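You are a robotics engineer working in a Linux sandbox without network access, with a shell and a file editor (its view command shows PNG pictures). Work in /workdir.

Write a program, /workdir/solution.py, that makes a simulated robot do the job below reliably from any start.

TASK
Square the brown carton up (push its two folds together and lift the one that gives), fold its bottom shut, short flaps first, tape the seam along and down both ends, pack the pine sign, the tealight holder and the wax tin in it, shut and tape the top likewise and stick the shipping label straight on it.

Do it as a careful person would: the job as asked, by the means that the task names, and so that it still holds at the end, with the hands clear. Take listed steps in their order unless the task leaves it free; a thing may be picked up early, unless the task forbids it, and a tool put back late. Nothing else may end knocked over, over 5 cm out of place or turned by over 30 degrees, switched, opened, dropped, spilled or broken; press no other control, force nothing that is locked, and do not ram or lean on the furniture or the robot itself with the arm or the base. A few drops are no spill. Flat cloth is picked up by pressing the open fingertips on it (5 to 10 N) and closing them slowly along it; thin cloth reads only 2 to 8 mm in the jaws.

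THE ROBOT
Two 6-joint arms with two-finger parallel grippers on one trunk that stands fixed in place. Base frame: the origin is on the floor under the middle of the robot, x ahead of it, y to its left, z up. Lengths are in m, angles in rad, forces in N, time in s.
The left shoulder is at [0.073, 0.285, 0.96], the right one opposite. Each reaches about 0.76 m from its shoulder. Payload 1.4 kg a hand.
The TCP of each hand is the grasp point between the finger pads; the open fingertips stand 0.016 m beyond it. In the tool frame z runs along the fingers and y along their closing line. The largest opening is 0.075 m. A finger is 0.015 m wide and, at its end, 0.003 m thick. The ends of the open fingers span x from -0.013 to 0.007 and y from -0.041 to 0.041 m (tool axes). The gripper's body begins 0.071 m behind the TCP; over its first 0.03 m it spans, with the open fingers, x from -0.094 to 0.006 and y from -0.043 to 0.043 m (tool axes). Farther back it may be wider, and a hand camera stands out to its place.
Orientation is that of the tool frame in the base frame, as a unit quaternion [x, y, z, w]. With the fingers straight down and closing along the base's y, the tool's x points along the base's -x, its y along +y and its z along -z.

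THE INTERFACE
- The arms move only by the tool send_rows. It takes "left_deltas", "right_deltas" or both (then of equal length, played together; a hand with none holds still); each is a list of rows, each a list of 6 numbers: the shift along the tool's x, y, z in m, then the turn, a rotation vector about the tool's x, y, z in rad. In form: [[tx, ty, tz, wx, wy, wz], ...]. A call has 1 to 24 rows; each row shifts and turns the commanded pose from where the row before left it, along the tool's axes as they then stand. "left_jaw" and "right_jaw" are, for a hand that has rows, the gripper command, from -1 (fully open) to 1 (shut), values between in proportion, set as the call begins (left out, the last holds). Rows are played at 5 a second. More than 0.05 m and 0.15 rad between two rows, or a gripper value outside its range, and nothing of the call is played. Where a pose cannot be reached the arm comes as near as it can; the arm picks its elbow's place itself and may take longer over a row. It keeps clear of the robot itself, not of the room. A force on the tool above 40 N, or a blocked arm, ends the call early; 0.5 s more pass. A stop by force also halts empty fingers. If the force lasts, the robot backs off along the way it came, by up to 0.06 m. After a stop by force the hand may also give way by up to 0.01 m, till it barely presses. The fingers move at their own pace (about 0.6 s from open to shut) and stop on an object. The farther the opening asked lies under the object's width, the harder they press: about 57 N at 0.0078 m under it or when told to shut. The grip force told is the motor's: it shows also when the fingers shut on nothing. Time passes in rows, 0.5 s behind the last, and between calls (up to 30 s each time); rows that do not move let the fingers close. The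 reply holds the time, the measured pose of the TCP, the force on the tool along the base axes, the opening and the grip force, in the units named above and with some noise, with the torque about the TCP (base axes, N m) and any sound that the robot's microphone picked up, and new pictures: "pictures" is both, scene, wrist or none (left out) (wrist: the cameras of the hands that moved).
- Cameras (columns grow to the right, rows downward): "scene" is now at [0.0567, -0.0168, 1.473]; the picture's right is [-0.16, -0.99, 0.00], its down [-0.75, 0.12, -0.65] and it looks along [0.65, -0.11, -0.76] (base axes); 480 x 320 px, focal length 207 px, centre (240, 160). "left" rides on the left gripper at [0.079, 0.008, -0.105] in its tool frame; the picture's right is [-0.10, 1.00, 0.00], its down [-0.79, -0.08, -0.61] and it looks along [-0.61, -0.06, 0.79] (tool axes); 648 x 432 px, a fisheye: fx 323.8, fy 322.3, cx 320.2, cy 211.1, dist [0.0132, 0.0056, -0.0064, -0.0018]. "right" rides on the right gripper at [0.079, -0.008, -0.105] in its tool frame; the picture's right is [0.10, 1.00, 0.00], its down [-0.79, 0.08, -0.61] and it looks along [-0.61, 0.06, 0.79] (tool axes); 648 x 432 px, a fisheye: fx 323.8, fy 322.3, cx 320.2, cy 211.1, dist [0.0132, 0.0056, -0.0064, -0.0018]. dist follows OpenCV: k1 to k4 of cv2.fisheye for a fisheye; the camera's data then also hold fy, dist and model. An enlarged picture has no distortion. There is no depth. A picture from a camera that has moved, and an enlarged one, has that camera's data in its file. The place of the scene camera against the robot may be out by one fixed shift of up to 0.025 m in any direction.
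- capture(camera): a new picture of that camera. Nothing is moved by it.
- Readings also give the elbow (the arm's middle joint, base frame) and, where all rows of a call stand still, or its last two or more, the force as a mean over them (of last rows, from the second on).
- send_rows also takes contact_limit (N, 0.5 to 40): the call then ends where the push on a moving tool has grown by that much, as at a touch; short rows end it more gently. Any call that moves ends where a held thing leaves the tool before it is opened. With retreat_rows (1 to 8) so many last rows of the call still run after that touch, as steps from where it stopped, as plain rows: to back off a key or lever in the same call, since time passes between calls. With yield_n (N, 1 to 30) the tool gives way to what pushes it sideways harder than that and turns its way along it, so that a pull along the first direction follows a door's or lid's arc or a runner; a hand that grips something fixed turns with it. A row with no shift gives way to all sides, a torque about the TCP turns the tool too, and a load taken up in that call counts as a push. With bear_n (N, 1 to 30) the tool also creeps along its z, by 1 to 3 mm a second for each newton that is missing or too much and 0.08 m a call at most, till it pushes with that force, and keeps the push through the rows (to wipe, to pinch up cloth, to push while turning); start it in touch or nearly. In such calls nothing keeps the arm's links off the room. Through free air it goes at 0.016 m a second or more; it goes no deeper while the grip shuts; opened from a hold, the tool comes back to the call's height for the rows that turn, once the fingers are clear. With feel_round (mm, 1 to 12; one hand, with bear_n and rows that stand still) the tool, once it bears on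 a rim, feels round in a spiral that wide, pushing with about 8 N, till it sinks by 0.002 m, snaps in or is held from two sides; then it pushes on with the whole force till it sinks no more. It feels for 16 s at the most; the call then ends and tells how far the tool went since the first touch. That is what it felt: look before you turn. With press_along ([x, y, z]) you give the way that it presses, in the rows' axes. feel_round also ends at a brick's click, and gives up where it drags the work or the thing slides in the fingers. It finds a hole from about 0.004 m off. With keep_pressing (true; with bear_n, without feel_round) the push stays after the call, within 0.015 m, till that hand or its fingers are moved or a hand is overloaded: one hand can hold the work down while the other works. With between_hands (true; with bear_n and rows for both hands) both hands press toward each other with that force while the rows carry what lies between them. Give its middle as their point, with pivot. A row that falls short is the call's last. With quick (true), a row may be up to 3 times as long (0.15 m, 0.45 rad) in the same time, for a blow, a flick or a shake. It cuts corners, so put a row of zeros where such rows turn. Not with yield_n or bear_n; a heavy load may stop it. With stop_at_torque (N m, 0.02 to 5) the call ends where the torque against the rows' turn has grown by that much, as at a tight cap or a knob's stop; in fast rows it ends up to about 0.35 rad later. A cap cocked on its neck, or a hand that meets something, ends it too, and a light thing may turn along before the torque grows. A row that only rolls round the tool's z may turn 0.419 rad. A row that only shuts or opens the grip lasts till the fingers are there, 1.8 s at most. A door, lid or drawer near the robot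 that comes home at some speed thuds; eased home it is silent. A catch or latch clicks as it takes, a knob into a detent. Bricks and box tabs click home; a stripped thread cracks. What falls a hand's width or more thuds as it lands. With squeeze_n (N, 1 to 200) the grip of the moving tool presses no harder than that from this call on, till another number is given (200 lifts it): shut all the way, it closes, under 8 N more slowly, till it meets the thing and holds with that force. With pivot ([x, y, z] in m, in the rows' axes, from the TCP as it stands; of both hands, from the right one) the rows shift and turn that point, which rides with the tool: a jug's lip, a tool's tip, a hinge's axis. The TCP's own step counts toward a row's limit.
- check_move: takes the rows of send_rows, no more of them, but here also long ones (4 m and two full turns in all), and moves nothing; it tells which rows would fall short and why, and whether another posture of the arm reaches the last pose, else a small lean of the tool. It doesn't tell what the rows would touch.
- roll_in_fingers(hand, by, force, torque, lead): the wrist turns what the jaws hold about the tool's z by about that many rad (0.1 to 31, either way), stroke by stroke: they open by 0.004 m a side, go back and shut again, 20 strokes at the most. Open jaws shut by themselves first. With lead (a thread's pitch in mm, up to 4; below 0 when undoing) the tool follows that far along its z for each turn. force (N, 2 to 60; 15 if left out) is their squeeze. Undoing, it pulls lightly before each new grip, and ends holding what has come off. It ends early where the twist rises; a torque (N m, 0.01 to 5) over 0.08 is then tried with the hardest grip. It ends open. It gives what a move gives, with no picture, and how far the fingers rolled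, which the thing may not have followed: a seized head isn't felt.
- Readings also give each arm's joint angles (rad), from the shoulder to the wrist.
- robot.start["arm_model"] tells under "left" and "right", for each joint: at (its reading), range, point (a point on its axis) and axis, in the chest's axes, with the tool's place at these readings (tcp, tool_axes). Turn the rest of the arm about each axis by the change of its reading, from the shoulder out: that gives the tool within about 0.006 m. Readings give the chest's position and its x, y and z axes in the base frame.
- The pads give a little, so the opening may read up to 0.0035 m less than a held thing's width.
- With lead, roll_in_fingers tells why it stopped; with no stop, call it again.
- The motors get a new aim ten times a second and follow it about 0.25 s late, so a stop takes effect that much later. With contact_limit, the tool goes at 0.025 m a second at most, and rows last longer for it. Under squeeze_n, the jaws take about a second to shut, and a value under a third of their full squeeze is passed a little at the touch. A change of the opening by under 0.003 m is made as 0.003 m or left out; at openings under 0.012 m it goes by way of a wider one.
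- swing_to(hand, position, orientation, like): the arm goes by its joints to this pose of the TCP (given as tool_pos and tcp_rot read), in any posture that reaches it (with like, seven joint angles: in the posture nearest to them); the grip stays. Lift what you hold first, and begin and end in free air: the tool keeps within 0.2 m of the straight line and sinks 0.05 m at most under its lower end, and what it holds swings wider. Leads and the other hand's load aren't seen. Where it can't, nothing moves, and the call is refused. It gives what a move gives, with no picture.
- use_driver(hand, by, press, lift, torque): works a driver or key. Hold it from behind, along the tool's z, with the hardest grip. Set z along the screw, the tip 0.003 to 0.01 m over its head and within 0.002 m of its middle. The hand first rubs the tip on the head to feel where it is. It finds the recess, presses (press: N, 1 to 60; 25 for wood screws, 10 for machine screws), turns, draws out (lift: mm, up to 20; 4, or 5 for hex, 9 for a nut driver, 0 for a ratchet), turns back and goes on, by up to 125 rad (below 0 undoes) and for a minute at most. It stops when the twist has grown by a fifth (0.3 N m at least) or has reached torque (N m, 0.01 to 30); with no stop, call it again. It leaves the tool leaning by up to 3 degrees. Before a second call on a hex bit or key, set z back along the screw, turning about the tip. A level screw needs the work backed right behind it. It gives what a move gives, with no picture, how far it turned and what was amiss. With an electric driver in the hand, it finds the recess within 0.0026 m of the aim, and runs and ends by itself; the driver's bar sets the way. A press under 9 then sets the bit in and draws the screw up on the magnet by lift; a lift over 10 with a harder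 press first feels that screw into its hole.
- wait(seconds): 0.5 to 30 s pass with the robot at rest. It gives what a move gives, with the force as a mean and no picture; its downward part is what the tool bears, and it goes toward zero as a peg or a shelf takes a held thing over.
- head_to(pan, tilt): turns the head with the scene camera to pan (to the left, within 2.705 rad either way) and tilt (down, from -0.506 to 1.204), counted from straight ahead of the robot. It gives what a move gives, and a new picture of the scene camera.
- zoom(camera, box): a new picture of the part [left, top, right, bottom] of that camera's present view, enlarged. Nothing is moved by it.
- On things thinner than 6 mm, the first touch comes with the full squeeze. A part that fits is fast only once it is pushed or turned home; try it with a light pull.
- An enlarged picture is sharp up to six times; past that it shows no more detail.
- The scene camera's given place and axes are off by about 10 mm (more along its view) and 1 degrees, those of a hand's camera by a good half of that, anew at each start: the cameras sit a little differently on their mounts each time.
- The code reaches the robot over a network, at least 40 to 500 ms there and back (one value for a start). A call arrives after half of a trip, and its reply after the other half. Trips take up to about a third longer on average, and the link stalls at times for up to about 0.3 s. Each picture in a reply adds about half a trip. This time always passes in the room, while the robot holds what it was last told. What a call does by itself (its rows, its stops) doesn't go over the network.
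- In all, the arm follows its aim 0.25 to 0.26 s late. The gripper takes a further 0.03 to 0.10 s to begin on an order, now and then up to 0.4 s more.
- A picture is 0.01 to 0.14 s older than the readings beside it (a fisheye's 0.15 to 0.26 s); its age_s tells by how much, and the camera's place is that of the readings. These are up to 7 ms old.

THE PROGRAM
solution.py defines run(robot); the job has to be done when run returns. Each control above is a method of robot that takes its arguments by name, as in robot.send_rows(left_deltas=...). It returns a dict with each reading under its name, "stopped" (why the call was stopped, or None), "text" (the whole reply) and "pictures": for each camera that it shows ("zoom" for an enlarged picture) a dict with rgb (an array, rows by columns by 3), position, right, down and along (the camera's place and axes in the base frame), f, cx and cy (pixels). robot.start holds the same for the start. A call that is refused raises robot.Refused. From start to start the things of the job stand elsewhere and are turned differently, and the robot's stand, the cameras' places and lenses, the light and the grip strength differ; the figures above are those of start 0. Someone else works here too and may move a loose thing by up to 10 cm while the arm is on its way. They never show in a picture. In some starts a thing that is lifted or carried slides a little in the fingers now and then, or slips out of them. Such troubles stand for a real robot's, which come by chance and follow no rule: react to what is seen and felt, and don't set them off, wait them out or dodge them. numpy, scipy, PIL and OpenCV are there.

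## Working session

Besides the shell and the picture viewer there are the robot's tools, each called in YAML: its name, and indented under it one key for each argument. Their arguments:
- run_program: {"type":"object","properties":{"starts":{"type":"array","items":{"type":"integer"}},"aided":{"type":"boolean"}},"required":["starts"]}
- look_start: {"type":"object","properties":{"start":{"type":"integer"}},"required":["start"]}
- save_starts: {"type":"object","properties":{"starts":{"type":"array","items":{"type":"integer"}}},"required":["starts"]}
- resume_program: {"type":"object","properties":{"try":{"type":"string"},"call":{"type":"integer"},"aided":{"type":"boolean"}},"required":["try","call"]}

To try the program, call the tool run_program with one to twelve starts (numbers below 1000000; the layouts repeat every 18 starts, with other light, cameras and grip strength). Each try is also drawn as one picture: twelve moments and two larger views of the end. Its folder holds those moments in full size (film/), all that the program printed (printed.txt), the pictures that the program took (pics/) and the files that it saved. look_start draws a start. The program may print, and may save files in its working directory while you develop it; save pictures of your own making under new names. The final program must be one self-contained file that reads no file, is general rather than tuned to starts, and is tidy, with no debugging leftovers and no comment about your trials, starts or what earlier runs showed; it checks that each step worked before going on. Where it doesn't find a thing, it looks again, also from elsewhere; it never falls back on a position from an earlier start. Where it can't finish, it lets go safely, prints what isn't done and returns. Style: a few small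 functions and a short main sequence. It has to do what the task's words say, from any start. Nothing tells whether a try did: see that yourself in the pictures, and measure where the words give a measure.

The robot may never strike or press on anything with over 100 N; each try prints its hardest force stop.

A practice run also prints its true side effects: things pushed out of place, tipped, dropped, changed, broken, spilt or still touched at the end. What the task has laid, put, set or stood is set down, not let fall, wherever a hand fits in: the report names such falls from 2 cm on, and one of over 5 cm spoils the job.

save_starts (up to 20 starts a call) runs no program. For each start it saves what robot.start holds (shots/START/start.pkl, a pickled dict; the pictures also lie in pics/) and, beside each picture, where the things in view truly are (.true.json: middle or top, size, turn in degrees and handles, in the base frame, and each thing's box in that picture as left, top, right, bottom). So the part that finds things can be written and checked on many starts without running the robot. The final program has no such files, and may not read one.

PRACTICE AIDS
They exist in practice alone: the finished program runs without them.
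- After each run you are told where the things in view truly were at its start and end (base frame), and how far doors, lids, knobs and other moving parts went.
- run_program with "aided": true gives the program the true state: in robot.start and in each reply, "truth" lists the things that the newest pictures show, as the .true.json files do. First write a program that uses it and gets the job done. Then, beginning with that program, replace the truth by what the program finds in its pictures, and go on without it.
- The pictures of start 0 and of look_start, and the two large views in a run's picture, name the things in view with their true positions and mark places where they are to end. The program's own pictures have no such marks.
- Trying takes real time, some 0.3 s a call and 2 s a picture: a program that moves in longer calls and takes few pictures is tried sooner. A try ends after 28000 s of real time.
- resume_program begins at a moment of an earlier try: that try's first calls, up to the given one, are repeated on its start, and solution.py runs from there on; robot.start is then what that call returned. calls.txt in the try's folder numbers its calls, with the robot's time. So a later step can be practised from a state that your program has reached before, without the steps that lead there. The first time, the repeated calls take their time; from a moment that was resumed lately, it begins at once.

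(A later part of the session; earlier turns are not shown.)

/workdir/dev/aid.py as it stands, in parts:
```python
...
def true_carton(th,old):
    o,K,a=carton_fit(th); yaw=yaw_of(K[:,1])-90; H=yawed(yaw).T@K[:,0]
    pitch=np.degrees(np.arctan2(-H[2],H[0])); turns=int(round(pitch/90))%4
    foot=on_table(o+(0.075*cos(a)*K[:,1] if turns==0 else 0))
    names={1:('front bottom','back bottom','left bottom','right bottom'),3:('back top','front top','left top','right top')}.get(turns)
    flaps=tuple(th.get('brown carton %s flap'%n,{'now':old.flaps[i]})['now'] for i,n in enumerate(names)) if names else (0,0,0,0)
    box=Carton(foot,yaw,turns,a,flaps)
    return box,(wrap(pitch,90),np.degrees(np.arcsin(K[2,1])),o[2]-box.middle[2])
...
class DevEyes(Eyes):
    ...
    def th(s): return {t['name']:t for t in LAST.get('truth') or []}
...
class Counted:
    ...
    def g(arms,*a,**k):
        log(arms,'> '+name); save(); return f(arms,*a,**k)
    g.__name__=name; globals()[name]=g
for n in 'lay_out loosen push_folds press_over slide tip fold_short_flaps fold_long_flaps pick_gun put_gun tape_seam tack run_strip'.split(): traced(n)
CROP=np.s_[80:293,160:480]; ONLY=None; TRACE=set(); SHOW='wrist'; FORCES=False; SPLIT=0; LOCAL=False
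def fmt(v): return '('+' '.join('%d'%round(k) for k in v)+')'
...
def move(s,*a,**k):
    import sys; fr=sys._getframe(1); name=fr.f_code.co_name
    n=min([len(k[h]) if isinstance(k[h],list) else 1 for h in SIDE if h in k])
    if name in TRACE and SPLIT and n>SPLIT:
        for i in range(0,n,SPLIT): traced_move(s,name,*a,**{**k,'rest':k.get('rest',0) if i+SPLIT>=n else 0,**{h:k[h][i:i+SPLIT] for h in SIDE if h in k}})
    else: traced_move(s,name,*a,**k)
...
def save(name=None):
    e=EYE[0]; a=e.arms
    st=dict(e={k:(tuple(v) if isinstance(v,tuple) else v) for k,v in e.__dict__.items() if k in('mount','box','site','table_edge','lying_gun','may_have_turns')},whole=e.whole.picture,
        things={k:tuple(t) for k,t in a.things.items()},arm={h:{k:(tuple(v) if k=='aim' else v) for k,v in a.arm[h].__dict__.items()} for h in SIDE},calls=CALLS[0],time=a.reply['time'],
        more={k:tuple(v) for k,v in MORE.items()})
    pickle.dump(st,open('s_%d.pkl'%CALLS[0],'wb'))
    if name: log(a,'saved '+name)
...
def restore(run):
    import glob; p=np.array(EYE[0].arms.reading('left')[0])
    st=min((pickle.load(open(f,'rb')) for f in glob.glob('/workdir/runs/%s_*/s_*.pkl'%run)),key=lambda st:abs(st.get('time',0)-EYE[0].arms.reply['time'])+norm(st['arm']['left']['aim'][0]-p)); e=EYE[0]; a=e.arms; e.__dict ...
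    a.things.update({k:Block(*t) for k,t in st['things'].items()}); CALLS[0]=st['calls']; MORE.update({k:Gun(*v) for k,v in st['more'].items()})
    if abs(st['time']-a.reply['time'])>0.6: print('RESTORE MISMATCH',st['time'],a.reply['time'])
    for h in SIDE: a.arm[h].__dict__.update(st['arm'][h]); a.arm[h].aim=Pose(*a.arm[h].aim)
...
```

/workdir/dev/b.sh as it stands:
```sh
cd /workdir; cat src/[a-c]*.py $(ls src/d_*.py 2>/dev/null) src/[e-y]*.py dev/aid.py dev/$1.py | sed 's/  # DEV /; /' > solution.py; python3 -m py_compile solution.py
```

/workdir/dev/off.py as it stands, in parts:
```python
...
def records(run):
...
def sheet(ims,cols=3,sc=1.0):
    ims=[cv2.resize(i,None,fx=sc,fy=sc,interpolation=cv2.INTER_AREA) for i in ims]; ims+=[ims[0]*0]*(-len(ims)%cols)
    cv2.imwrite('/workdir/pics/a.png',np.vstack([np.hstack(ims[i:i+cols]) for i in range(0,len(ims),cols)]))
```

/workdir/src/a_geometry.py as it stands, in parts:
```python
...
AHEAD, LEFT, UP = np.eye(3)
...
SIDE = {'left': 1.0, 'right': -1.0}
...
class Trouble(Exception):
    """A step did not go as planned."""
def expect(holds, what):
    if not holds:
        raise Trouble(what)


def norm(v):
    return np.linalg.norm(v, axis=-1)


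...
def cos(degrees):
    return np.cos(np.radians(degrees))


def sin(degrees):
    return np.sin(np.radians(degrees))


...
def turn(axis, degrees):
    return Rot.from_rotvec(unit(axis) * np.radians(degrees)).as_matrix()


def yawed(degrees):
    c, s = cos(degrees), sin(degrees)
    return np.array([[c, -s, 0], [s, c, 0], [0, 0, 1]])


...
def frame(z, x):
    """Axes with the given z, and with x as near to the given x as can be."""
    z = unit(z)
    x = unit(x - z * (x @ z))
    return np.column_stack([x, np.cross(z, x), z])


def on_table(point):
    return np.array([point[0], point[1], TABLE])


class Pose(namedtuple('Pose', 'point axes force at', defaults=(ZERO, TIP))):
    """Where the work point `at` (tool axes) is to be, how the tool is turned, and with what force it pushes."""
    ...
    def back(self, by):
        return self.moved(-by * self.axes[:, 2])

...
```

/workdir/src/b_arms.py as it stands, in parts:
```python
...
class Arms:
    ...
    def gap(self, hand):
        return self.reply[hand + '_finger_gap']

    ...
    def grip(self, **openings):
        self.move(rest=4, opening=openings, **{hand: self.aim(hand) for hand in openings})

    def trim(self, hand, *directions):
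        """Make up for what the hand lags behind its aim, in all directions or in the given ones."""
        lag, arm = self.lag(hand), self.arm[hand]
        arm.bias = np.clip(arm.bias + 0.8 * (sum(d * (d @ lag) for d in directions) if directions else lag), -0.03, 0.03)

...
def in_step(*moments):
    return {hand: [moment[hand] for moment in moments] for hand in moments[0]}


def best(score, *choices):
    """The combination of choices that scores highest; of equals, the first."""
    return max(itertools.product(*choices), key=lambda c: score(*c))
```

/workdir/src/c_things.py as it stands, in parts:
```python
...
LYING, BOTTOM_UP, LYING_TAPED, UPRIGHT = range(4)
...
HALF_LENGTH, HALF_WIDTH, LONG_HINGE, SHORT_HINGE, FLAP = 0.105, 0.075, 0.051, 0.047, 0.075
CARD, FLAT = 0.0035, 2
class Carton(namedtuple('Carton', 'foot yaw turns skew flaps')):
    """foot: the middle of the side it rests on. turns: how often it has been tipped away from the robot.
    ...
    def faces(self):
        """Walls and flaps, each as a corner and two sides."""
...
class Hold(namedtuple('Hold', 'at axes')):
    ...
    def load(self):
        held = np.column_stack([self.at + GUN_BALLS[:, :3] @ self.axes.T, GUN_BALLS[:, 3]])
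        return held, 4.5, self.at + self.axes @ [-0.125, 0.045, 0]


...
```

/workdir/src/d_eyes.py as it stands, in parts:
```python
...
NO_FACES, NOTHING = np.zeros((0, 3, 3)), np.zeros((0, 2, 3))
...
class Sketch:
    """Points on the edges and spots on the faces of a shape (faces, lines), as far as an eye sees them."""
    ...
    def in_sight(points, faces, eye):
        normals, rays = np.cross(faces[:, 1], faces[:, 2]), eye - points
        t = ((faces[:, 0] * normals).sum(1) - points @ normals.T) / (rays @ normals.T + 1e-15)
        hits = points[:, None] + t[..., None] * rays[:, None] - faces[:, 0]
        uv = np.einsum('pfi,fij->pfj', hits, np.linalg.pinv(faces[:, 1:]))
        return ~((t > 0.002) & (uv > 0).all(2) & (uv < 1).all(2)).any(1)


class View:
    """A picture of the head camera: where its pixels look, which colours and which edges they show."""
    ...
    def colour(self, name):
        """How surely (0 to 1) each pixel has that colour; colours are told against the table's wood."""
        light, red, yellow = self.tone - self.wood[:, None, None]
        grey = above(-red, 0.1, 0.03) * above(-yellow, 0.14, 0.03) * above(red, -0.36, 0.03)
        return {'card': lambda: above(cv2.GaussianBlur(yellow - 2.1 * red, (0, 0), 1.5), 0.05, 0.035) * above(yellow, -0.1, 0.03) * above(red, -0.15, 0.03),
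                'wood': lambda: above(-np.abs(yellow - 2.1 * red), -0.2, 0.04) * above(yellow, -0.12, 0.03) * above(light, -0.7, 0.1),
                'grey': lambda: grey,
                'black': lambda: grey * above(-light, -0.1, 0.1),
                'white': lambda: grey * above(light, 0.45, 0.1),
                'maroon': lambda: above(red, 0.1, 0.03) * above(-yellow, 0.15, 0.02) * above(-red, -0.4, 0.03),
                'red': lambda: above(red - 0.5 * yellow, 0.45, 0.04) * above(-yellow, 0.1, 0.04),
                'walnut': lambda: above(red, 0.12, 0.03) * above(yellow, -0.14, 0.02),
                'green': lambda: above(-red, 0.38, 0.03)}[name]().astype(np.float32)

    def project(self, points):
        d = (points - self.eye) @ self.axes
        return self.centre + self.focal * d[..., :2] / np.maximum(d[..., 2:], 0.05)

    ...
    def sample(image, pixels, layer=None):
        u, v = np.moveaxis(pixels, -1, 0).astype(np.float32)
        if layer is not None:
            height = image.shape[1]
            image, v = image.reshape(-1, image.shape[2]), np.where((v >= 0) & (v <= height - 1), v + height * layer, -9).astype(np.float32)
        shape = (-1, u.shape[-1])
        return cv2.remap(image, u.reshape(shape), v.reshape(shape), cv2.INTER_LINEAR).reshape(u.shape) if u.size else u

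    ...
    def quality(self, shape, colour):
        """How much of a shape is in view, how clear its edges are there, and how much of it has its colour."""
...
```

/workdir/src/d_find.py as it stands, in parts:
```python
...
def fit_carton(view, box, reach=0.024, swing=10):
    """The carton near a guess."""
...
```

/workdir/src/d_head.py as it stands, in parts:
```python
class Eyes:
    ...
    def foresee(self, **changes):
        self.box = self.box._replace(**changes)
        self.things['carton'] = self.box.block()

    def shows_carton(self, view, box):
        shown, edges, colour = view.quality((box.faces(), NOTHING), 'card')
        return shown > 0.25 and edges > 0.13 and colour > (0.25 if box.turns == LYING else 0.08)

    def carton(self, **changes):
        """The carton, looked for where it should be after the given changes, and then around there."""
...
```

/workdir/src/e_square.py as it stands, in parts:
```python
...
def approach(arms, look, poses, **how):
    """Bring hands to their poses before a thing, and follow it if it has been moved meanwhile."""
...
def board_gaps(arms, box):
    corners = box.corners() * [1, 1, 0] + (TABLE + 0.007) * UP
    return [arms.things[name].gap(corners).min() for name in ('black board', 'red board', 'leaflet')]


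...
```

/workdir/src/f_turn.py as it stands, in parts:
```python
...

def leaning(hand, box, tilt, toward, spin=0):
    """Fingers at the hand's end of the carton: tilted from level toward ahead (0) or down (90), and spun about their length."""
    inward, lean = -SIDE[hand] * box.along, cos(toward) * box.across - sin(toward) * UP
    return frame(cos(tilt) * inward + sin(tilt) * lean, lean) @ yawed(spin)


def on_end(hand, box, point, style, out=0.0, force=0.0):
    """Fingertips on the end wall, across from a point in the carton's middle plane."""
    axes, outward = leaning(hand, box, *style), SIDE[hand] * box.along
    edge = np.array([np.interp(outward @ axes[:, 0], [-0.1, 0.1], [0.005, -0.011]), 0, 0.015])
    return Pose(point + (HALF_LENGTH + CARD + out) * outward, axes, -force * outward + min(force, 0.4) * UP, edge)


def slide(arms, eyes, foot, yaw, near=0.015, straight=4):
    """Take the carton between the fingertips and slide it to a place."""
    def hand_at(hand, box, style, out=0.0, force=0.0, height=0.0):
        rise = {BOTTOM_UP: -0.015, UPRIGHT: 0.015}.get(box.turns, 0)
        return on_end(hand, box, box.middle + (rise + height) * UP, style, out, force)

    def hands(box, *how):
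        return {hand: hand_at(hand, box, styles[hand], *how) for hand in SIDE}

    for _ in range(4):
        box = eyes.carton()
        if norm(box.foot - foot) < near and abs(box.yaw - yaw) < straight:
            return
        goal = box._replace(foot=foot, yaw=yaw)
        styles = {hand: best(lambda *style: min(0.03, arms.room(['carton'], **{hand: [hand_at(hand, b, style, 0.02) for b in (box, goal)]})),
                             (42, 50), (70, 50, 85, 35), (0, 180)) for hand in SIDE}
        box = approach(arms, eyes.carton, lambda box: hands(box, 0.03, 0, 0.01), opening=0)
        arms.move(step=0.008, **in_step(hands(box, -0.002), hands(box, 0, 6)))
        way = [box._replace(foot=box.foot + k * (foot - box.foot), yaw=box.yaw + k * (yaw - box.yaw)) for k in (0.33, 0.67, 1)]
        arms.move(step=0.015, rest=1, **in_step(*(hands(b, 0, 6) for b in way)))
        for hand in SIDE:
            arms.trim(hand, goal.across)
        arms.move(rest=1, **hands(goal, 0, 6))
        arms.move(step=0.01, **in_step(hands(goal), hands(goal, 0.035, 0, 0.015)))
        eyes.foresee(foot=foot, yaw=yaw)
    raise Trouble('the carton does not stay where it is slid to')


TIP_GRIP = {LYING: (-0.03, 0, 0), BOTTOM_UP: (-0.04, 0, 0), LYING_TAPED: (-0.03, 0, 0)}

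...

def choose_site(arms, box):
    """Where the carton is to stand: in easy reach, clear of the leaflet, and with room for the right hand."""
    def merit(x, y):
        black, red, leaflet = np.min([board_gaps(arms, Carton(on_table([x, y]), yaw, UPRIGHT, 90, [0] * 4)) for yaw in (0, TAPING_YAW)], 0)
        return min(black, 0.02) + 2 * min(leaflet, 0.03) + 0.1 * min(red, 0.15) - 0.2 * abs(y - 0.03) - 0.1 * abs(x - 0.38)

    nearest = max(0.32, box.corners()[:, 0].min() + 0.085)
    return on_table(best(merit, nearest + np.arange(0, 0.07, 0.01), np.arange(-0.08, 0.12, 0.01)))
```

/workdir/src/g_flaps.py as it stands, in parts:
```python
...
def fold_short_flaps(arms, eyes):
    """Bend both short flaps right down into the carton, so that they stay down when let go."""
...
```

```bash
cd /workdir && python3 - <<'E'
p='src/f_turn.py'; s=open(p).read()
a=s.index("TIP_GRIP = "); b=s.index("def choose_site")
s=s[:a]+'''def stand_up(arms, eyes):
    """Hook the lying carton's upper flap, pinch it as the carton rises on its far edge, and stand it on that end."""
    def pinch(box, style, angle, lift=0.0):
        aside, tilt, flip = style
        k = np.interp(angle, [25, 80], [0, 1])
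        now, reach = box._replace(yaw=(1 - k) * box.yaw), LONG_HINGE + FLAP
        rolled = box.foot + (reach * (1 - cos(min(angle, 25))) + 0.078 * sin(min(angle, 25))) * box.across
        middle = rolled + k * (eyes.site - rolled) + (reach * sin(angle) + 0.078 * cos(angle) + lift) * UP
        edge = middle + now.axes @ turn(LEFT, angle) @ [-reach, aside, 0.077]
        inward, along, normal = (now.axes @ turn(LEFT, max(angle, 38))).T
        fingers = sin(tilt) * inward - cos(tilt) * along
        return Pose(edge + 0.024 * inward, frame(fingers, flip * np.cross(normal, fingers)))

    def room(*style):
        way = [pinch(box, style, 0, 0.008).back(0.06)] + [pinch(box, style, angle) for angle in (0, 25, 50, 70, 90)]
        return min(0.02, arms.room(['carton'], 0.04, left=way))

    box = eyes.carton()
    style = best(room, (0.035, 0.055), (40, 30), (1, -1))  # DEV print(style, room(*style))
    box = approach(arms, eyes.carton, lambda box: dict(left=pinch(box, style, 0, 0.008).back(0.06)), opening=0.065)
    arms.move(step=0.012, rest=1, left=pinch(box, style, 0, 0.005))
    arms.grip(left=0.024)
    arms.move(step=0.012, left=[pinch(box, style, angle) for angle in (8, 16, 25)])
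    arms.move(step=0.006, opening=0, rest=2, left=pinch(box, style, 33))
    expect(0.0005 < arms.gap('left') < 0.008, 'the flap is not between the fingers')
    eyes.may_have_turns = {box.turns, box.turns + 1}
    arms.move(step=0.015, left=[pinch(box, style, angle, 0.004) for angle in (42, 54, 66, 78, 90)])
    arms.trim('left', AHEAD, LEFT)
    arms.move(step=0.004, rest=1, left=pinch(box, style, 90, -0.004))
    arms.grip(left=0.04)
    arms.move(step=0.02, left=[pinch(box, style, 90, lift) for lift in (0.02, 0.07)])
    eyes.foresee(foot=eyes.site, yaw=0, turns=box.turns + 1, flaps=(0, 0, 0, 0))


def lay_down(arms, eyes, foot, yaw):
    """Lift the taped carton by its ends, off its middle, so that it swings onto its far side."""
    def hand_at(hand, box, style, k, lift=0.0, out=0.0, force=0.0):
        start, end = box.middle - 0.04 * box.across, foot + (HALF_WIDTH + CARD + 0.04) * UP
        now = box._replace(yaw=box.yaw + k * (yaw - box.yaw))
        return on_end(hand, now, start + k * (end - start) + lift * UP, np.add(style, [0, 70 * k, 0]), out, force)

    def hands(box, *how):
        return {hand: hand_at(hand, box, styles[hand], *how) for hand in SIDE}

    def room(hand, style):
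        way = [hand_at(hand, box, style, *how) for how in ((0, 0, 0.025), (0, 0), (0.5, 0.05), (1, 0.03), (1, -0.005), (1, 0, 0.025))]
        return min(0.012, arms.room(['carton'], **{hand: way}))

    box = eyes.carton()
    styles = {hand: best(lambda *style: room(hand, style), (24, 32, 42), (30, 40, 20, 50), (180, 0)) for hand in SIDE}  # DEV print(styles, [round(float(room(h, styles[h])), 3) for h in SIDE])
    box = approach(arms, eyes.carton, lambda box: hands(box, 0, 0.005, 0.03), opening=0)
    arms.move(step=0.008, rest=1, **hands(box, 0, 0, 0.012))
    for hand in SIDE:
        arms.trim(hand, box.across, UP)
    arms.move(step=0.006, rest=3, **in_step(hands(box, 0, 0, -0.004), hands(box, 0, 0, 0, 12)))
    eyes.may_have_turns = {BOTTOM_UP, LYING_TAPED}
    arms.move(step=0.008, **in_step(*(hands(box, k, lift, 0, 12) for k, lift in ((0.1, 0.03), (0.3, 0.055), (0.55, 0.06), (0.8, 0.05), (1, 0.03)))))
    arms.move(step=0.005, rest=1, **hands(box, 1, -0.008, 0, 12))
    arms.move(step=0.008, **in_step(hands(box, 1), hands(box, 1, 0.005, 0.03)))
    eyes.foresee(foot=foot, yaw=yaw, turns=LYING_TAPED)


def turn_to(arms, eyes, turns):
    foot = lying_site(arms, eyes)
    for _ in range(6):
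        box = eyes.carton()
        if box.turns == turns:
            return
        if box.turns == BOTTOM_UP:
            slide(arms, eyes, eyes.site, 0, 0.03, 30)
            lay_down(arms, eyes, foot - 0.02 * AHEAD, LYING_YAW)
        else:
            slide(arms, eyes, foot, LYING_YAW, 0.02, 6)
            stand_up(arms, eyes)
    raise Trouble('the carton does not turn over')


def lying_site(arms, eyes):
    """Where the lying carton leaves the left hand room at its open end."""
    def merit(x, y):
        black, red, leaflet = board_gaps(arms, Carton(on_table([x, y]), LYING_YAW, LYING, 90, [0] * 4))
        return min(black, red, 0.015) + 3 * min(leaflet, 0.008) - 0.1 * abs(y + 0.02) - 0.2 * abs(x - eyes.site[0] - 0.03)

    return on_table(best(merit, eyes.site[0] + np.arange(-0.02, 0.04, 0.005), np.arange(-0.1, 0.1, 0.01)))


'''+s[b:]
s=s.replace("def leaning(","LYING_YAW = -20\n\n\ndef leaning(",1).replace("carton\n\n\nLYING_YAW","carton\n\nLYING_YAW")
open(p,'w').write(s)
p='dev/aid.py'; s=open(p).read()
s=s.replace("slide tip fold","slide stand_up lay_down fold")
open(p,'w').write(s)
E
cat > dev/m3.py <<'E'
TRACE={'stand_up'}; SHOW='zoom'; FORCES=False; SPLIT=0; LOCAL=True
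def main(arms,eyes):
    restore('095'); print(lying_site(arms,eyes))
    turn_to(arms,eyes,BOTTOM_UP); save('c')
E
sh dev/b.sh m3
```

```text
(no output)
```

resume_program:
  try: "095_start4"
  call: 108
  aided: true

```text
start 4: the program ran to its end; ended at 268 s after 32 calls; force stops 0; side effects: order carton right bottom is still touched; picture: runs/099_start4/film.png
truly, at the start (base frame, m): pine sign middle [0.517, -0.491, 0.764], turned -33.0 degrees; brown carton inside top [0.453, -0.12, 0.818], turned -94.0 degrees; tealight holder middle [0.49, -0.618, 0.775], turned -39.0 degrees; wax tin middle [0.409, -0.562, 0.769], turned -35.0 degrees; shipping label middle [0.588, 0.34, 0.83], turned -95.0 degrees; brown carton left bottom flap middle [0.415, -0.087, 0.748], turned to 0.0 degrees (shut 90.0, open 0.0); brown carton front bottom flap middle [0.409, -0.117, 0.742], turned to 0.0 degrees (shut 90.0, open 0.0); brown carton left wall middle [0.499, -0.093, 0.748], turned to 2.0 degrees (shut 90.0, open 0.0); brown carton back bottom flap middle [0.399, -0.266, 0.751], turned to 0.0 degrees (shut 90.0, open 0.0); red work board middle [0.477, -0.548, 0.747], turned -35.0 degrees; brown carton right bottom flap middle [0.4, -0.297, 0.744], turned to -0.0 degrees (shut 90.0, open 0.0); brown carton left top flap middle [0.584, -0.099, 0.748], turned to 0.0 degrees (shut 90.0, open 0.0); brown carton back wall middle [0.487, -0.272, 0.751], turned to 178.0 degrees (shut 90.0, open 0.0); red tape gun middle [0.504, 0.207, 0.784], turned -5.0 degrees; black work board middle [0.516, 0.274, 0.747], turned -95.0 degrees
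truly, at the end (base frame, m): brown carton middle [0.442, -0.03, 0.839], turned -92.0 degrees; pine sign middle [0.517, -0.491, 0.764], turned -33.0 degrees; brown carton inside top [0.476, -0.031, 0.921], turned -92.0 degrees; tealight holder middle [0.49, -0.618, 0.775], turned -39.0 degrees; wax tin middle [0.409, -0.562, 0.769], turned -35.0 degrees; shipping label middle [0.588, 0.34, 0.83], turned -95.0 degrees; brown carton back bottom flap middle [0.51, -0.038, 1.003], turned to -1.1 degrees (shut 90.0, open 0.0); brown carton right wall middle [0.5, -0.142, 0.886], turned to 87.4 degrees (shut 90.0, open 0.0); brown carton left bottom flap middle [0.454, 0.073, 0.953], turned to 0.2 degrees (shut 90.0, open 0.0); brown carton right bottom flap middle [0.448, -0.139, 0.953], turned to 1.3 degrees (shut 90.0, open 0.0); brown carton right top flap middle [0.552, -0.143, 0.818], turned to -0.0 degrees (shut 90.0, open 0.0); brown carton front bottom flap middle [0.388, -0.028, 0.909], turned to 0.0 degrees (shut 90.0, open 0.0); brown carton back wall middle [0.564, -0.04, 0.933], turned to 92.6 degrees (shut 90.0, open 0.0); brown carton left wall middle [0.506, 0.072, 0.886], turned to 87.4 degrees (shut 90.0, open 0.0); brown carton front top flap middle [0.498, -0.031, 0.77], turned to 2.8 degrees (shut 90.0, open 0.0); brown carton back top flap middle [0.618, -0.042, 0.862], turned to 0.0 degrees (shut 90.0, open 0.0)
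truly, parts that move: brown carton left bottom flap turns from 90 (shut) to 0 (open) degrees: 0 at the start, 0 to 3.4 on the way, 0.2 at the end; brown carton front bottom flap turns from 90 (shut) to 0 (open) degrees: 0 at the start, -2.3 to 0.1 on the way, 0 at the end; brown carton left wall turns from 90 (shut) to 0 (open) degrees: 2 at the start, 2 to 135 on the way, 87.4 at the end; brown carton back bottom flap turns from 90 (shut) to 0 (open) degrees: 0 at the start, -6.7 to 1.1 on the way, -1.1 at the end; brown carton right bottom flap turns from 90 (shut) to 0 (open) degrees: -0 at the start, -0 to 2.9 on the way, 1.3 at the end; brown carton left top flap turns from 90 (shut) to 0 (open) degrees: 0 at the start, -0.2 to 0.1 on the way, -0 at the end; brown carton back wall turns from 90 (shut) to 0 (open) degrees: 178 at the start, 45 to 178 on the way, 92.6 at the end; brown carton back top flap turns from 90 (shut) to 0 (open) degrees: 0 at the start, 0 to 0 on the way, 0 at the end
[ 0.472 -0.02   0.74 ]
 213 #110 BOX 0 (0.439 -0.117) y-4 a90
 213 #110 > slide
 232 #120 BOX 0 (0.486 -0.018) y-24 a84
 232 #120 > stand_up
(0.035, 40, -1) 0.02
 242 #126  .stand L(0 2 -1) T 0 (0.482 -0.015) y-24 a83 in (-101 41 68)(50 -77 -40)
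 248 #129  .stand L(-1 1 -10) T 0 (0.531 -0.037) y-30 a83 OFF 25 -0 0.044 in (-112 37 80)(69 -72 -10)
 250 #131  .stand L(-5 2 2) T 0 (0.538 -0.043) y-24 a83 OFF 27 -3 0.047 in (-116 37 84)(68 -72 -13)
 254 #133  .stand L(-23 9 -59) T 1 (0.519 -0.034) y-2 a77[ 0 -7  0  1] OFF -27 -8 0.031 in (-115 31 82)(68 -72 -16)
 256 #135  .stand L(-4 4 -67) T 1 (0.510 -0.030) y-4 a75[ 0 -4  0  1] OFF -30 -11 0.035 in (-115 27 76)(66 -73 -19)
 261 #138  .stand L(17 -6 -10) T 1 (0.504 -0.035) y-2 a87[ 0 -1  0  1] OFF -38 -0 0.020 in (-131 66 96)(50 -79 -35)
 261 #139 BOX 1 (0.430 -0.028) y-3 a83[-12  74   1  -3] TRUE 1 (0.504 -0.035) y-2 a87[ 0 -1  0  1] OFF -38 -0 Q 1.00 0.09 0.06
 261 #140 BOX 1 (0.533 -0.039) y-2 a91[108  41   6  -2] TRUE 1 (0.504 -0.035) y-2 a87[ 0 -1  0  1] OFF -38 -0 Q 0.97 0.11 0.08
 261 #140 TROUBLE the carton is not found
```

```bash
cd /workdir && python3 - <<'E'
p='src/f_turn.py'; s=open(p).read()
a=s.index("    def pinch(box, style, angle, lift=0.0):"); b=s.index("def lay_down")
s=s[:a]+'''    def pinch(box, style, angle, lift=0.0):
        aside, tilt, flip = style
        k, reach = np.interp(angle, [25, 72], [0, 1]), LONG_HINGE + FLAP
        axes = yawed((1 - k) * box.yaw)
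        pivot = (1 - k) * (box.foot + reach * box.across) + k * (eyes.site - (HALF_WIDTH + CARD) * AHEAD)
        edge = pivot + axes @ turn(LEFT, angle) @ [-2 * reach, aside, 2 * HALF_WIDTH + 1.5 * CARD] + lift * UP
        inward, along, normal = (axes @ turn(LEFT, np.interp(angle, [0, 25, 72, 90], [38, 38, 90, 95]))).T
        fingers = sin(tilt) * inward - cos(tilt) * along
        return Pose(edge + 0.026 * inward, frame(fingers, flip * np.cross(normal, fingers)))

    def room(*style):
        way = [pinch(box, style, 0, 0.008).back(0.06)] + [pinch(box, style, angle, 0.01) for angle in (0, 25, 50, 72, 90)]
        return min(0.02, arms.room(['carton'], 0.04, left=way))

    box = eyes.carton()
    style = best(room, (0.035, 0.055), (40, 30), (1, -1))  # DEV print(style, room(*style))
    box = approach(arms, eyes.carton, lambda box: dict(left=pinch(box, style, 0, 0.008).back(0.06)), opening=0.065)
    arms.move(step=0.012, rest=1, left=pinch(box, style, 0, 0.005))
    arms.grip(left=0.024)
    arms.move(step=0.012, left=[pinch(box, style, angle) for angle in (8, 16, 22)])
    arms.move(rest=3, opening=0, left=pinch(box, style, 25))
    expect(0.0005 < arms.gap('left') < 0.008, 'the flap is not between the fingers')
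    eyes.may_have_turns = {box.turns, box.turns + 1}
    arms.move(step=0.015, rest=1, left=[pinch(box, style, angle, lift) for angle, lift in ((35, 0.01), (47, 0.02), (60, 0.02), (72, 0.025))])
    arms.trim('left')
    arms.move(step=0.008, rest=1, left=[pinch(box, style, angle, lift) for angle, lift in ((78, 0.012), (84, 0.003), (90, -0.005))])
    arms.grip(left=0.04)
    arms.move(step=0.02, left=[pinch(box, style, 90, lift) for lift in (0.02, 0.07)])
    eyes.foresee(foot=eyes.site, yaw=0, turns=box.turns + 1, flaps=(0, 0, 0, 0))


'''+s[b:]
s=s.replace("""        arms.move(step=0.008, **in_step(hands(box, -0.002), hands(box, 0, 6)))
""","""        squeeze = 4 if box.turns == LYING else 6
        arms.move(step=0.008, **in_step(hands(box, -0.002), hands(box, 0, squeeze)))
""").replace("hands(b, 0, 6) for b in way","hands(b, 0, squeeze) for b in way").replace("**hands(goal, 0, 6))","**hands(goal, 0, squeeze))")
open(p,'w').write(s)
E
cat > dev/m3.py <<'E'
TRACE={'stand_up','fold_short_flaps'}; SHOW='zoom'; FORCES=False; SPLIT=0; LOCAL=True
def main(arms,eyes):
    restore('095')
    turn_to(arms,eyes,BOTTOM_UP); save('c')
    globals().update(LOCAL=False,SPLIT=4); fold_short_flaps(arms,eyes); save('d')
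E
sh dev/b.sh m3
```

```text
(no output)
```

resume_program:
  try: "095_start4"
  call: 108
  aided: true

```text
start 4: the program ran to its end; ended at 269 s after 32 calls; force stops 0; side effects: none; picture: runs/100_start4/film.png
truly, at the start (base frame, m): pine sign middle [0.517, -0.491, 0.764], turned -33.0 degrees; brown carton inside top [0.453, -0.12, 0.818], turned -94.0 degrees; tealight holder middle [0.49, -0.618, 0.775], turned -39.0 degrees; wax tin middle [0.409, -0.562, 0.769], turned -35.0 degrees; shipping label middle [0.588, 0.34, 0.83], turned -95.0 degrees; brown carton left bottom flap middle [0.415, -0.087, 0.748], turned to 0.0 degrees (shut 90.0, open 0.0); brown carton front bottom flap middle [0.409, -0.117, 0.742], turned to 0.0 degrees (shut 90.0, open 0.0); brown carton left wall middle [0.499, -0.093, 0.748], turned to 2.0 degrees (shut 90.0, open 0.0); brown carton back bottom flap middle [0.399, -0.266, 0.751], turned to 0.0 degrees (shut 90.0, open 0.0); red work board middle [0.477, -0.548, 0.747], turned -35.0 degrees; brown carton right bottom flap middle [0.4, -0.297, 0.744], turned to -0.0 degrees (shut 90.0, open 0.0); brown carton left top flap middle [0.584, -0.099, 0.748], turned to 0.0 degrees (shut 90.0, open 0.0); brown carton back wall middle [0.487, -0.272, 0.751], turned to 178.0 degrees (shut 90.0, open 0.0); red tape gun middle [0.504, 0.207, 0.784], turned -5.0 degrees; black work board middle [0.516, 0.274, 0.747], turned -95.0 degrees
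truly, at the end (base frame, m): brown carton middle [0.357, -0.018, 0.866], turned -82.0 degrees; pine sign middle [0.517, -0.491, 0.764], turned -33.0 degrees; brown carton inside top [0.433, -0.008, 0.911], turned -82.0 degrees; shipping label middle [0.588, 0.34, 0.83], turned -95.0 degrees; brown carton right wall middle [0.448, -0.131, 0.866], turned to 76.8 degrees (shut 90.0, open 0.0); brown carton right top flap middle [0.448, -0.131, 0.782], turned to -0.0 degrees (shut 90.0, open 0.0); brown carton right bottom flap middle [0.448, -0.13, 0.951], turned to 1.1 degrees (shut 90.0, open 0.0); brown carton back bottom flap middle [0.511, -0.031, 0.955], turned to -1.5 degrees (shut 90.0, open 0.0); brown carton left bottom flap middle [0.419, 0.081, 0.951], turned to -0.0 degrees (shut 90.0, open 0.0); brown carton front top flap middle [0.357, -0.018, 0.778], turned to 1.0 degrees (shut 90.0, open 0.0); brown carton back wall middle [0.51, -0.031, 0.866], turned to 103.2 degrees (shut 90.0, open 0.0); brown carton back top flap middle [0.509, -0.031, 0.778], turned to 0.7 degrees (shut 90.0, open 0.0); brown carton front bottom flap middle [0.357, -0.018, 0.955], turned to 0.0 degrees (shut 90.0, open 0.0); brown carton left wall middle [0.419, 0.081, 0.866], turned to 76.8 degrees (shut 90.0, open 0.0); brown carton left top flap middle [0.419, 0.081, 0.782], turned to 0.5 degrees (shut 90.0, open 0.0); carton leaflet middle [0.745, -0.124, 0.873], turned -92.0 degrees
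truly, parts that move: brown carton left bottom flap turns from 90 (shut) to 0 (open) degrees: 0 at the start, 0 to 0.4 on the way, -0 at the end; brown carton front bottom flap turns from 90 (shut) to 0 (open) degrees: 0 at the start, 0 to 0 on the way, 0 at the end; brown carton left wall turns from 90 (shut) to 0 (open) degrees: 2 at the start, 2 to 90.4 on the way, 76.8 at the end; brown carton back bottom flap turns from 90 (shut) to 0 (open) degrees: 0 at the start, -6.7 to 0.4 on the way, -1.5 at the end; brown carton right bottom flap turns from 90 (shut) to 0 (open) degrees: -0 at the start, -0 to 1.2 on the way, 1.1 at the end; brown carton left top flap turns from 90 (shut) to 0 (open) degrees: 0 at the start, 0 to 0.5 on the way, 0.5 at the end; brown carton back wall turns from 90 (shut) to 0 (open) degrees: 178 at the start, 89.6 to 178 on the way, 103.2 at the end; brown carton back top flap turns from 90 (shut) to 0 (open) degrees: 0 at the start, 0 to 0.7 on the way, 0.7 at the end
 213 #110 BOX 0 (0.439 -0.117) y-4 a90
 213 #110 > slide
 232 #120 BOX 0 (0.482 -0.016) y-24 a84
 232 #120 > stand_up
(0.055, 40, -1) 0.02
 241 #126  .stand L(-2 1 -1) T 0 (0.479 -0.015) y-24 a84 in (-100 63 67)(50 -77 -40)
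 247 #129  .stand L(-2 0 -6) T 0 (0.523 -0.032) y-31 a82 OFF 20 0 0.038 in (-111 56 79)(70 -70 -16)
 249 #131  .stand L(-6 0 -13) T 0 (0.534 -0.031) y-29 a77 OFF 25 -5 0.051 in (-113 50 81)(72 -68 -13)
 253 #133  .stand L(-1 0 14) T 1 (0.360 -0.019) y1 a76[ 0 -3  0  1] OFF -2 -6 0.032 in (-118 50 78)(74 -67 -5)
 257 #135  .stand L(1 0 -24) T 1 (0.436 -0.024) y2 a76[ 0 -3  0  1] OFF 3 -8 0.014 in (-117 50 77)(74 -67 -5)
 262 #138  .stand L(-7 2 -26) T 1 (0.434 -0.025) y8 a77[ 0 -2  0  1] in (-195 55 98)(63 -77 -11)
 262 #139 BOX 1 (0.437 -0.025) y7 a79[ 1  0 -1  1] Q 1.00 0.18 0.08
 262 #140 BOX 1 (0.439 -0.024) y5 a82[-3 42  0  3] TRUE 1 (0.434 -0.025) y8 a77[ 0 -2  0  1] Q 1.00 0.14 0.07
 262 #140 TROUBLE the carton is not found
```

```bash
cd /workdir && cat > /tmp/t.py <<'E'
exec(open('dev/off.py').read())
ims=[]
for run,calls in (('100_start4',(139,)),('100_start4',(110,)),('088_start4',())):
  for d in records(run):
    if d['call'] in calls:
        v=d['view'](); light,red,yellow=v.tone-v.wood[:,None,None]
        ims+=[d['pic']['rgb'][...,::-1],cv2.applyColorMap(np.clip(128+1000*cv2.GaussianBlur(yellow-2.1*red,(0,0),1.5),0,255).astype(np.uint8),cv2.COLORMAP_JET),cv2.applyColorMap(np.clip(128+800*yellow,0,255).astype(np.uint8),cv2.COLORMAP_JET),cv2.applyColorMap(np.clip(128+100*light,0,255).astype(np.uint8),cv2.COLORMAP_JET)]
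sheet(ims,4,0.7)
E
python3 /tmp/t.py
```

```text
(no output)
```

View /workdir/pics/a.png

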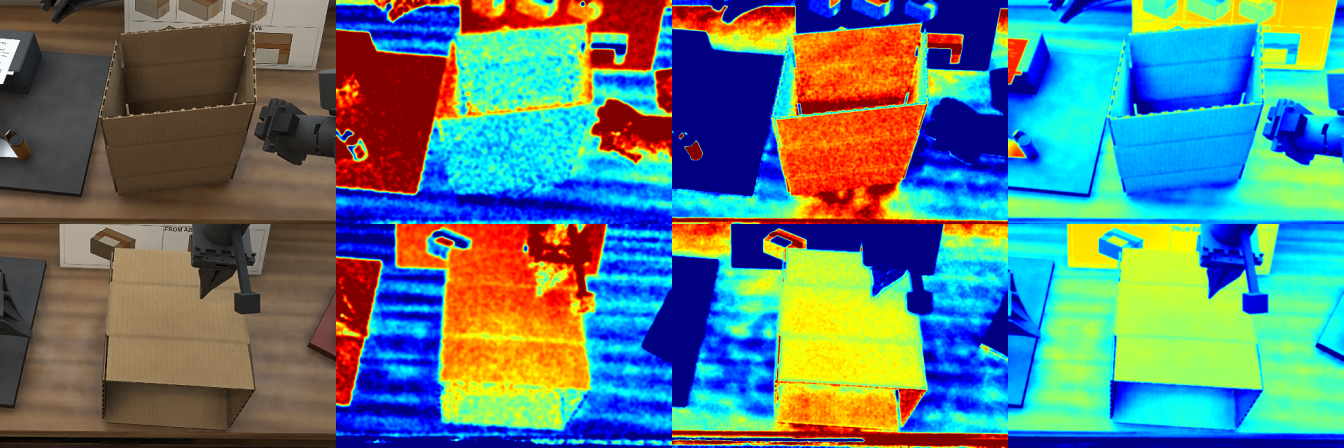

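```bash
cd /workdir && mv runs_old/* runs/; cat > /tmp/t.py <<'E'
exec(open('dev/off.py').read())
seen={}
for f in sorted(glob.glob('runs/*/data.pkl')):
  run=f.split('/')[1]; st=run.split('start')[1]
  for d in records(run):
    if not d['box'] or sum('wall' in n or 'flap' in n for n in d['th'])<4 or d['tag'] not in('carton',): continue
    t,off=true_carton(d['th'],Carton(*d['box']))
    key=(st,t.turns,t.skew>40)
    if max(abs(off[0]),abs(off[1]))>3 or key in seen: continue
    seen[key]=1
    v=d['view'](); F=t.faces(); sk=Sketch((F,NOTHING),v.eye)
    tone=np.array([cv2.GaussianBlur(k,(0,0),1.5) for k in v.tone])-v.wood[:,None,None]
    def T(p):
        px=v.project(p); ok=v.sample(v.open,px)>0.9; return np.column_stack([v.sample(k,px) for k in tone])[ok]
    c=T(sk.spots); g=t.foot+np.array([(a,b,0) for a in np.arange(-0.1,0.2,0.01) for b in np.arange(-0.3,0.2,0.01)]); w=T(g[Sketch.in_sight(g+0.002*UP,F,v.eye)]); w=w[(w[:,2]>-0.14)&(w[:,1]>-0.1)&(w[:,1]<0.14)]
    o='%-14s'%(key,)
    for nm,a in (('c',c),('w',w)):
        for lo,hi in((-0.35,9),(-9,-0.35)):
            b=a[(a[:,0]>lo)&(a[:,0]<hi)]; o+=' | %s%3d '%(nm,len(b))+(fmt(100*np.median(b,0)) if len(b)>10 else '')
    print(o)
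E
python3 /tmp/t.py
```

```text
Traceback (most recent call last):
  File "/tmp/t.py", line 5, in <module>
    for d in records(run):
             ~~~~~~~^^^^^
  File "<string>", line 9, in records
TypeError: list indices must be integers or slices, not str
```

```bash
cd /workdir && sed -i "s/for f in sorted(glob.glob('runs\/\*\/data.pkl')):/for f in sorted(glob.glob('runs\/*\/data.pkl'))[::-1]:/; s/  for d in records(run):/  if int(run[:3])<80: continue\n  for d in records(run):/" /tmp/t.py && python3 /tmp/t.py
```

```text
('4', 0, np.True_) | c247 (3 -1 2) | c 89 (-55 2 4) | w675 (-8 0 -7) | w 91 (-57 2 5)
('4', 1, np.True_) | c 78 (-25 -4 -2) | c356 (-56 6 9) | w324 (-6 -1 -6) | w 80 (-61 8 7)
('4', 0, np.False_) | c231 (6 -1 2) | c  7  | w297 (0 0 -4) | w 33 (-40 1 -2)
('16', 0, np.False_) | c233 (32 -2 2) | c  4  | w242 (17 -2 -5) | w 16 (-58 2 -4)
('14', 0, np.False_) | c299 (36 -4 1) | c  0  | w372 (7 -1 -6) | w  7 
('11', 0, np.False_) | c244 (22 -2 2) | c  2  | w321 (6 1 -2) | w  5 
('11', 0, np.True_) | c276 (21 -2 2) | c 14 (-45 0 3) | w113 (0 -1 -6) | w 25 (-52 -2 0)
('11', 1, np.True_) | c359 (-15 1 3) | c129 (-64 3 9) | w415 (10 -2 -6) | w 92 (-57 4 5)
```

```bash
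cd /workdir && cat > /tmp/t.py <<'E'
exec(open('dev/off.py').read())
import json
for i in range(18):
    st=pickle.load(open(f'shots/{i}/start.pkl','rb')); v=View(st['pictures']['scene']); th={}
    for c in ('scene','left','right'):
        for t in json.load(open(f'shots/{i}/pics/000_{c}.true.json'))['things']: th.setdefault(t['name'],t)
    t=th['brown carton inside']; R=yawed(t['yaw']+90); c=on_table(t['top'])+R@[0.045,0,0]
    tone=np.array([cv2.GaussianBlur(k,(0,0),1.0) for k in v.tone])-v.wood[:,None,None]
    def T(p):
        a=np.column_stack([v.sample(k,v.project(p)) for k in tone]); return a[(a[:,2]>-0.14)&(a[:,1]>-0.1)&(a[:,1]<0.14)]
    a=T(c+np.array([(x,y,0.007) for x in np.arange(-.1,.1,.01) for y in np.arange(-.22,.08,.01)])@R.T)
    P=np.array([(x,y,0) for x in np.arange(-.06,.2,.01) for y in np.arange(-.6,.3,.01) if abs(x)>.15 or y>.13 or y<-.28]); w=T(c+P@R.T)
    print(i,*['%.1f: c %s w %s'%(k,fmt(100*np.percentile(a[:,2]-k*a[:,1],[20,50])),fmt(100*np.percentile(w[:,2]-k*w[:,1],[50,80]))) for k in (1.5,2.1)],sep=' | ')
E
python3 /tmp/t.py
```

```text
0 | 1.5: c (5 6) w (-3 -1) | 2.1: c (6 7) w (-3 -1)
1 | 1.5: c (3 4) w (-5 -2) | 2.1: c (4 5) w (-5 -2)
2 | 1.5: c (3 4) w (-4 -3) | 2.1: c (5 5) w (-4 -2)
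3 | 1.5: c (5 6) w (-3 0) | 2.1: c (6 7) w (-3 0)
4 | 1.5: c (2 2) w (-7 -4) | 2.1: c (2 3) w (-7 -4)
5 | 1.5: c (2 3) w (-5 -2) | 2.1: c (2 3) w (-5 -2)
6 | 1.5: c (2 2) w (-5 -1) | 2.1: c (2 3) w (-5 -3)
7 | 1.5: c (4 5) w (-5 -2) | 2.1: c (5 6) w (-5 -3)
8 | 1.5: c (4 5) w (-5 -2) | 2.1: c (4 6) w (-4 0)
9 | 1.5: c (3 4) w (-5 -2) | 2.1: c (4 5) w (-5 -2)
10 | 1.5: c (1 2) w (-7 -3) | 2.1: c (1 2) w (-6 -1)
11 | 1.5: c (3 4) w (-4 -1) | 2.1: c (4 5) w (-4 -1)
12 | 1.5: c (2 2) w (-6 -3) | 2.1: c (2 3) w (-7 -2)
13 | 1.5: c (1 2) w (-6 -3) | 2.1: c (2 3) w (-7 -2)
14 | 1.5: c (3 4) w (-4 -1) | 2.1: c (4 5) w (-3 -1)
15 | 1.5: c (3 4) w (-4 -1) | 2.1: c (4 5) w (-4 -1)
16 | 1.5: c (4 4) w (-4 -1) | 2.1: c (4 5) w (-3 0)
17 | 1.5: c (4 5) w (-4 -1) | 2.1: c (5 6) w (-3 0)
```

```bash
cd /workdir && sed -i "s/yellow - 2.1 \* red, (0, 0), 1.5), 0.05, 0.035)/yellow - 1.5 * red, (0, 0), 1.5), 0, 0.03)/" src/d_eyes.py && sed -i "s/colour > (0.25 if box.turns == LYING else 0.08)/colour > 0.25/" src/d_head.py && cat > /tmp/t.py <<'E'
exec(open('dev/off.py').read())
for run in ('100_start4','095_start4','095_start16','086_start14','086_start1'):
  o=[]
  for d in records(run):
    if not d['box'] or sum('wall' in n or 'flap' in n for n in d['th'])<4 or d['tag']!='carton': continue
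    g=Carton(*d['box']); t,off=true_carton(d['th'],g)
    if max(abs(off[0]),abs(off[1]))>3 or g.turns!=t.turns or norm(g.foot-t.foot)>0.04: continue
    v=d['view'](); b=fit_carton(v,g); q=v.quality((b.faces(),NOTHING),'card')
    o.append('%d a%d:'%(t.turns,t.skew)+fmt([*(1000*(b.foot-t.foot)[:2]),b.yaw-t.yaw,b.skew-t.skew])+'q%.2f/%.2f'%q[1:])
  print(run,' '.join(o))
E
python3 /tmp/t.py
```

```text
100_start4 0 a90:(4 -2 0 0)q0.25/0.91 0 a90:(4 -2 0 0)q0.26/0.92 0 a90:(4 -2 0 0)q0.25/0.92 0 a90:(4 -2 0 0)q0.25/0.92 0 a83:(4 -2 0 0)q0.24/0.90 0 a83:(3 -3 0 1)q0.24/0.91 0 a83:(3 -2 0 1)q0.24/0.92 0 a83:(4 -2 0 0)q0.24/0.93 1 a76:(3 0 -1 2)q0.16/0.66
095_start4 0 a1:(2 -3 0 0)q0.26/0.90 0 a1:(3 -2 0 0)q0.26/0.87 0 a1:(2 -2 0 0)q0.25/0.86 0 a1:(3 -3 0 0)q0.24/0.83 0 a1:(3 -3 0 0)q0.25/0.83 0 a2:(3 -3 0 0)q0.23/0.84 0 a4:(6 -5 0 -3)q0.19/0.81 0 a4:(6 -4 0 -3)q0.20/0.88 0 a4:(7 -3 0 -3)q0.20/0.89 0 a47:(4 -2 0 0)q0.22/0.82 0 a62:(4 -2 0 0)q0.23/0.88 0 a80:(4 -2 0 0)q0.24/0.89 0 a80:(4 -2 0 0)q0.24/0.88 0 a80:(4 -2 0 0)q0.24/0.88 0 a90:(3 -2 0 -1)q0.25/0.90 0 a90:(3 -2 0 0)q0.25/0.91 0 a90:(4 -2 0 0)q0.25/0.91 0 a90:(3 -2 0 0)q0.25/0.91 0 a90:(4 -2 0 0)q0.25/0.92 0 a88:(4 1 0 -1)q0.26/0.88 0 a88:(4 -2 0 0)q0.27/0.88 0 a88:(4 -2 0 0)q0.27/0.89 0 a88:(4 -2 0 0)q0.28/0.91 0 a86:(5 -1 0 -1)q0.22/0.91 0 a86:(4 -4 0 0)q0.23/0.92 0 a86:(4 -2 0 0)q0.24/0.91 0 a88:(4 -1 0 0)q0.25/0.87 0 a88:(5 -2 0 0)q0.24/0.89 0 a88:(4 -2 0 0)q0.24/0.90 0 a88:(4 -2 0 0)q0.25/0.89
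095_start16 0 a1:(4 -3 0 0)q0.17/0.95 0 a1:(5 -3 0 0)q0.18/0.96 0 a1:(4 -3 0 0)q0.19/0.95 0 a1:(4 -3 0 0)q0.20/0.97 0 a1:(4 -3 0 0)q0.19/0.97 0 a2:(3 -3 0 0)q0.17/0.97 0 a1:(4 -3 0 0)q0.19/0.97 0 a1:(5 -3 0 0)q0.21/0.97
086_start14 0 a1:(-1 -2 0 0)q0.29/0.98 0 a1:(-1 -2 0 0)q0.29/0.98 0 a1:(-1 -2 0 0)q0.29/0.98 0 a1:(-1 -2 0 0)q0.29/0.98 0 a1:(-1 -3 0 0)q0.27/0.98 0 a1:(-1 -2 0 0)q0.27/0.98 0 a1:(-1 -2 0 0)q0.27/0.98 0 a1:(-1 -2 0 0)q0.27/0.98 0 a1:(-1 -2 0 0)q0.27/0.98 0 a1:(-1 -3 0 0)q0.28/0.98 0 a1:(-1 -2 0 0)q0.28/0.98 0 a1:(-1 -2 0 0)q0.28/0.98 0 a1:(-1 -2 0 0)q0.28/0.98
086_start1 
```

```bash
cd /workdir && cat > dev/m3.py <<'E'
TRACE={'fold_short_flaps'}; SHOW='zoom'; FORCES=False; SPLIT=3
def main(arms,eyes):
    restore('100')
    stand_up(arms,eyes); eyes.carton(); fold_short_flaps(arms,eyes); save('d')
E
sh dev/b.sh m3
```

```text
(no output)
```

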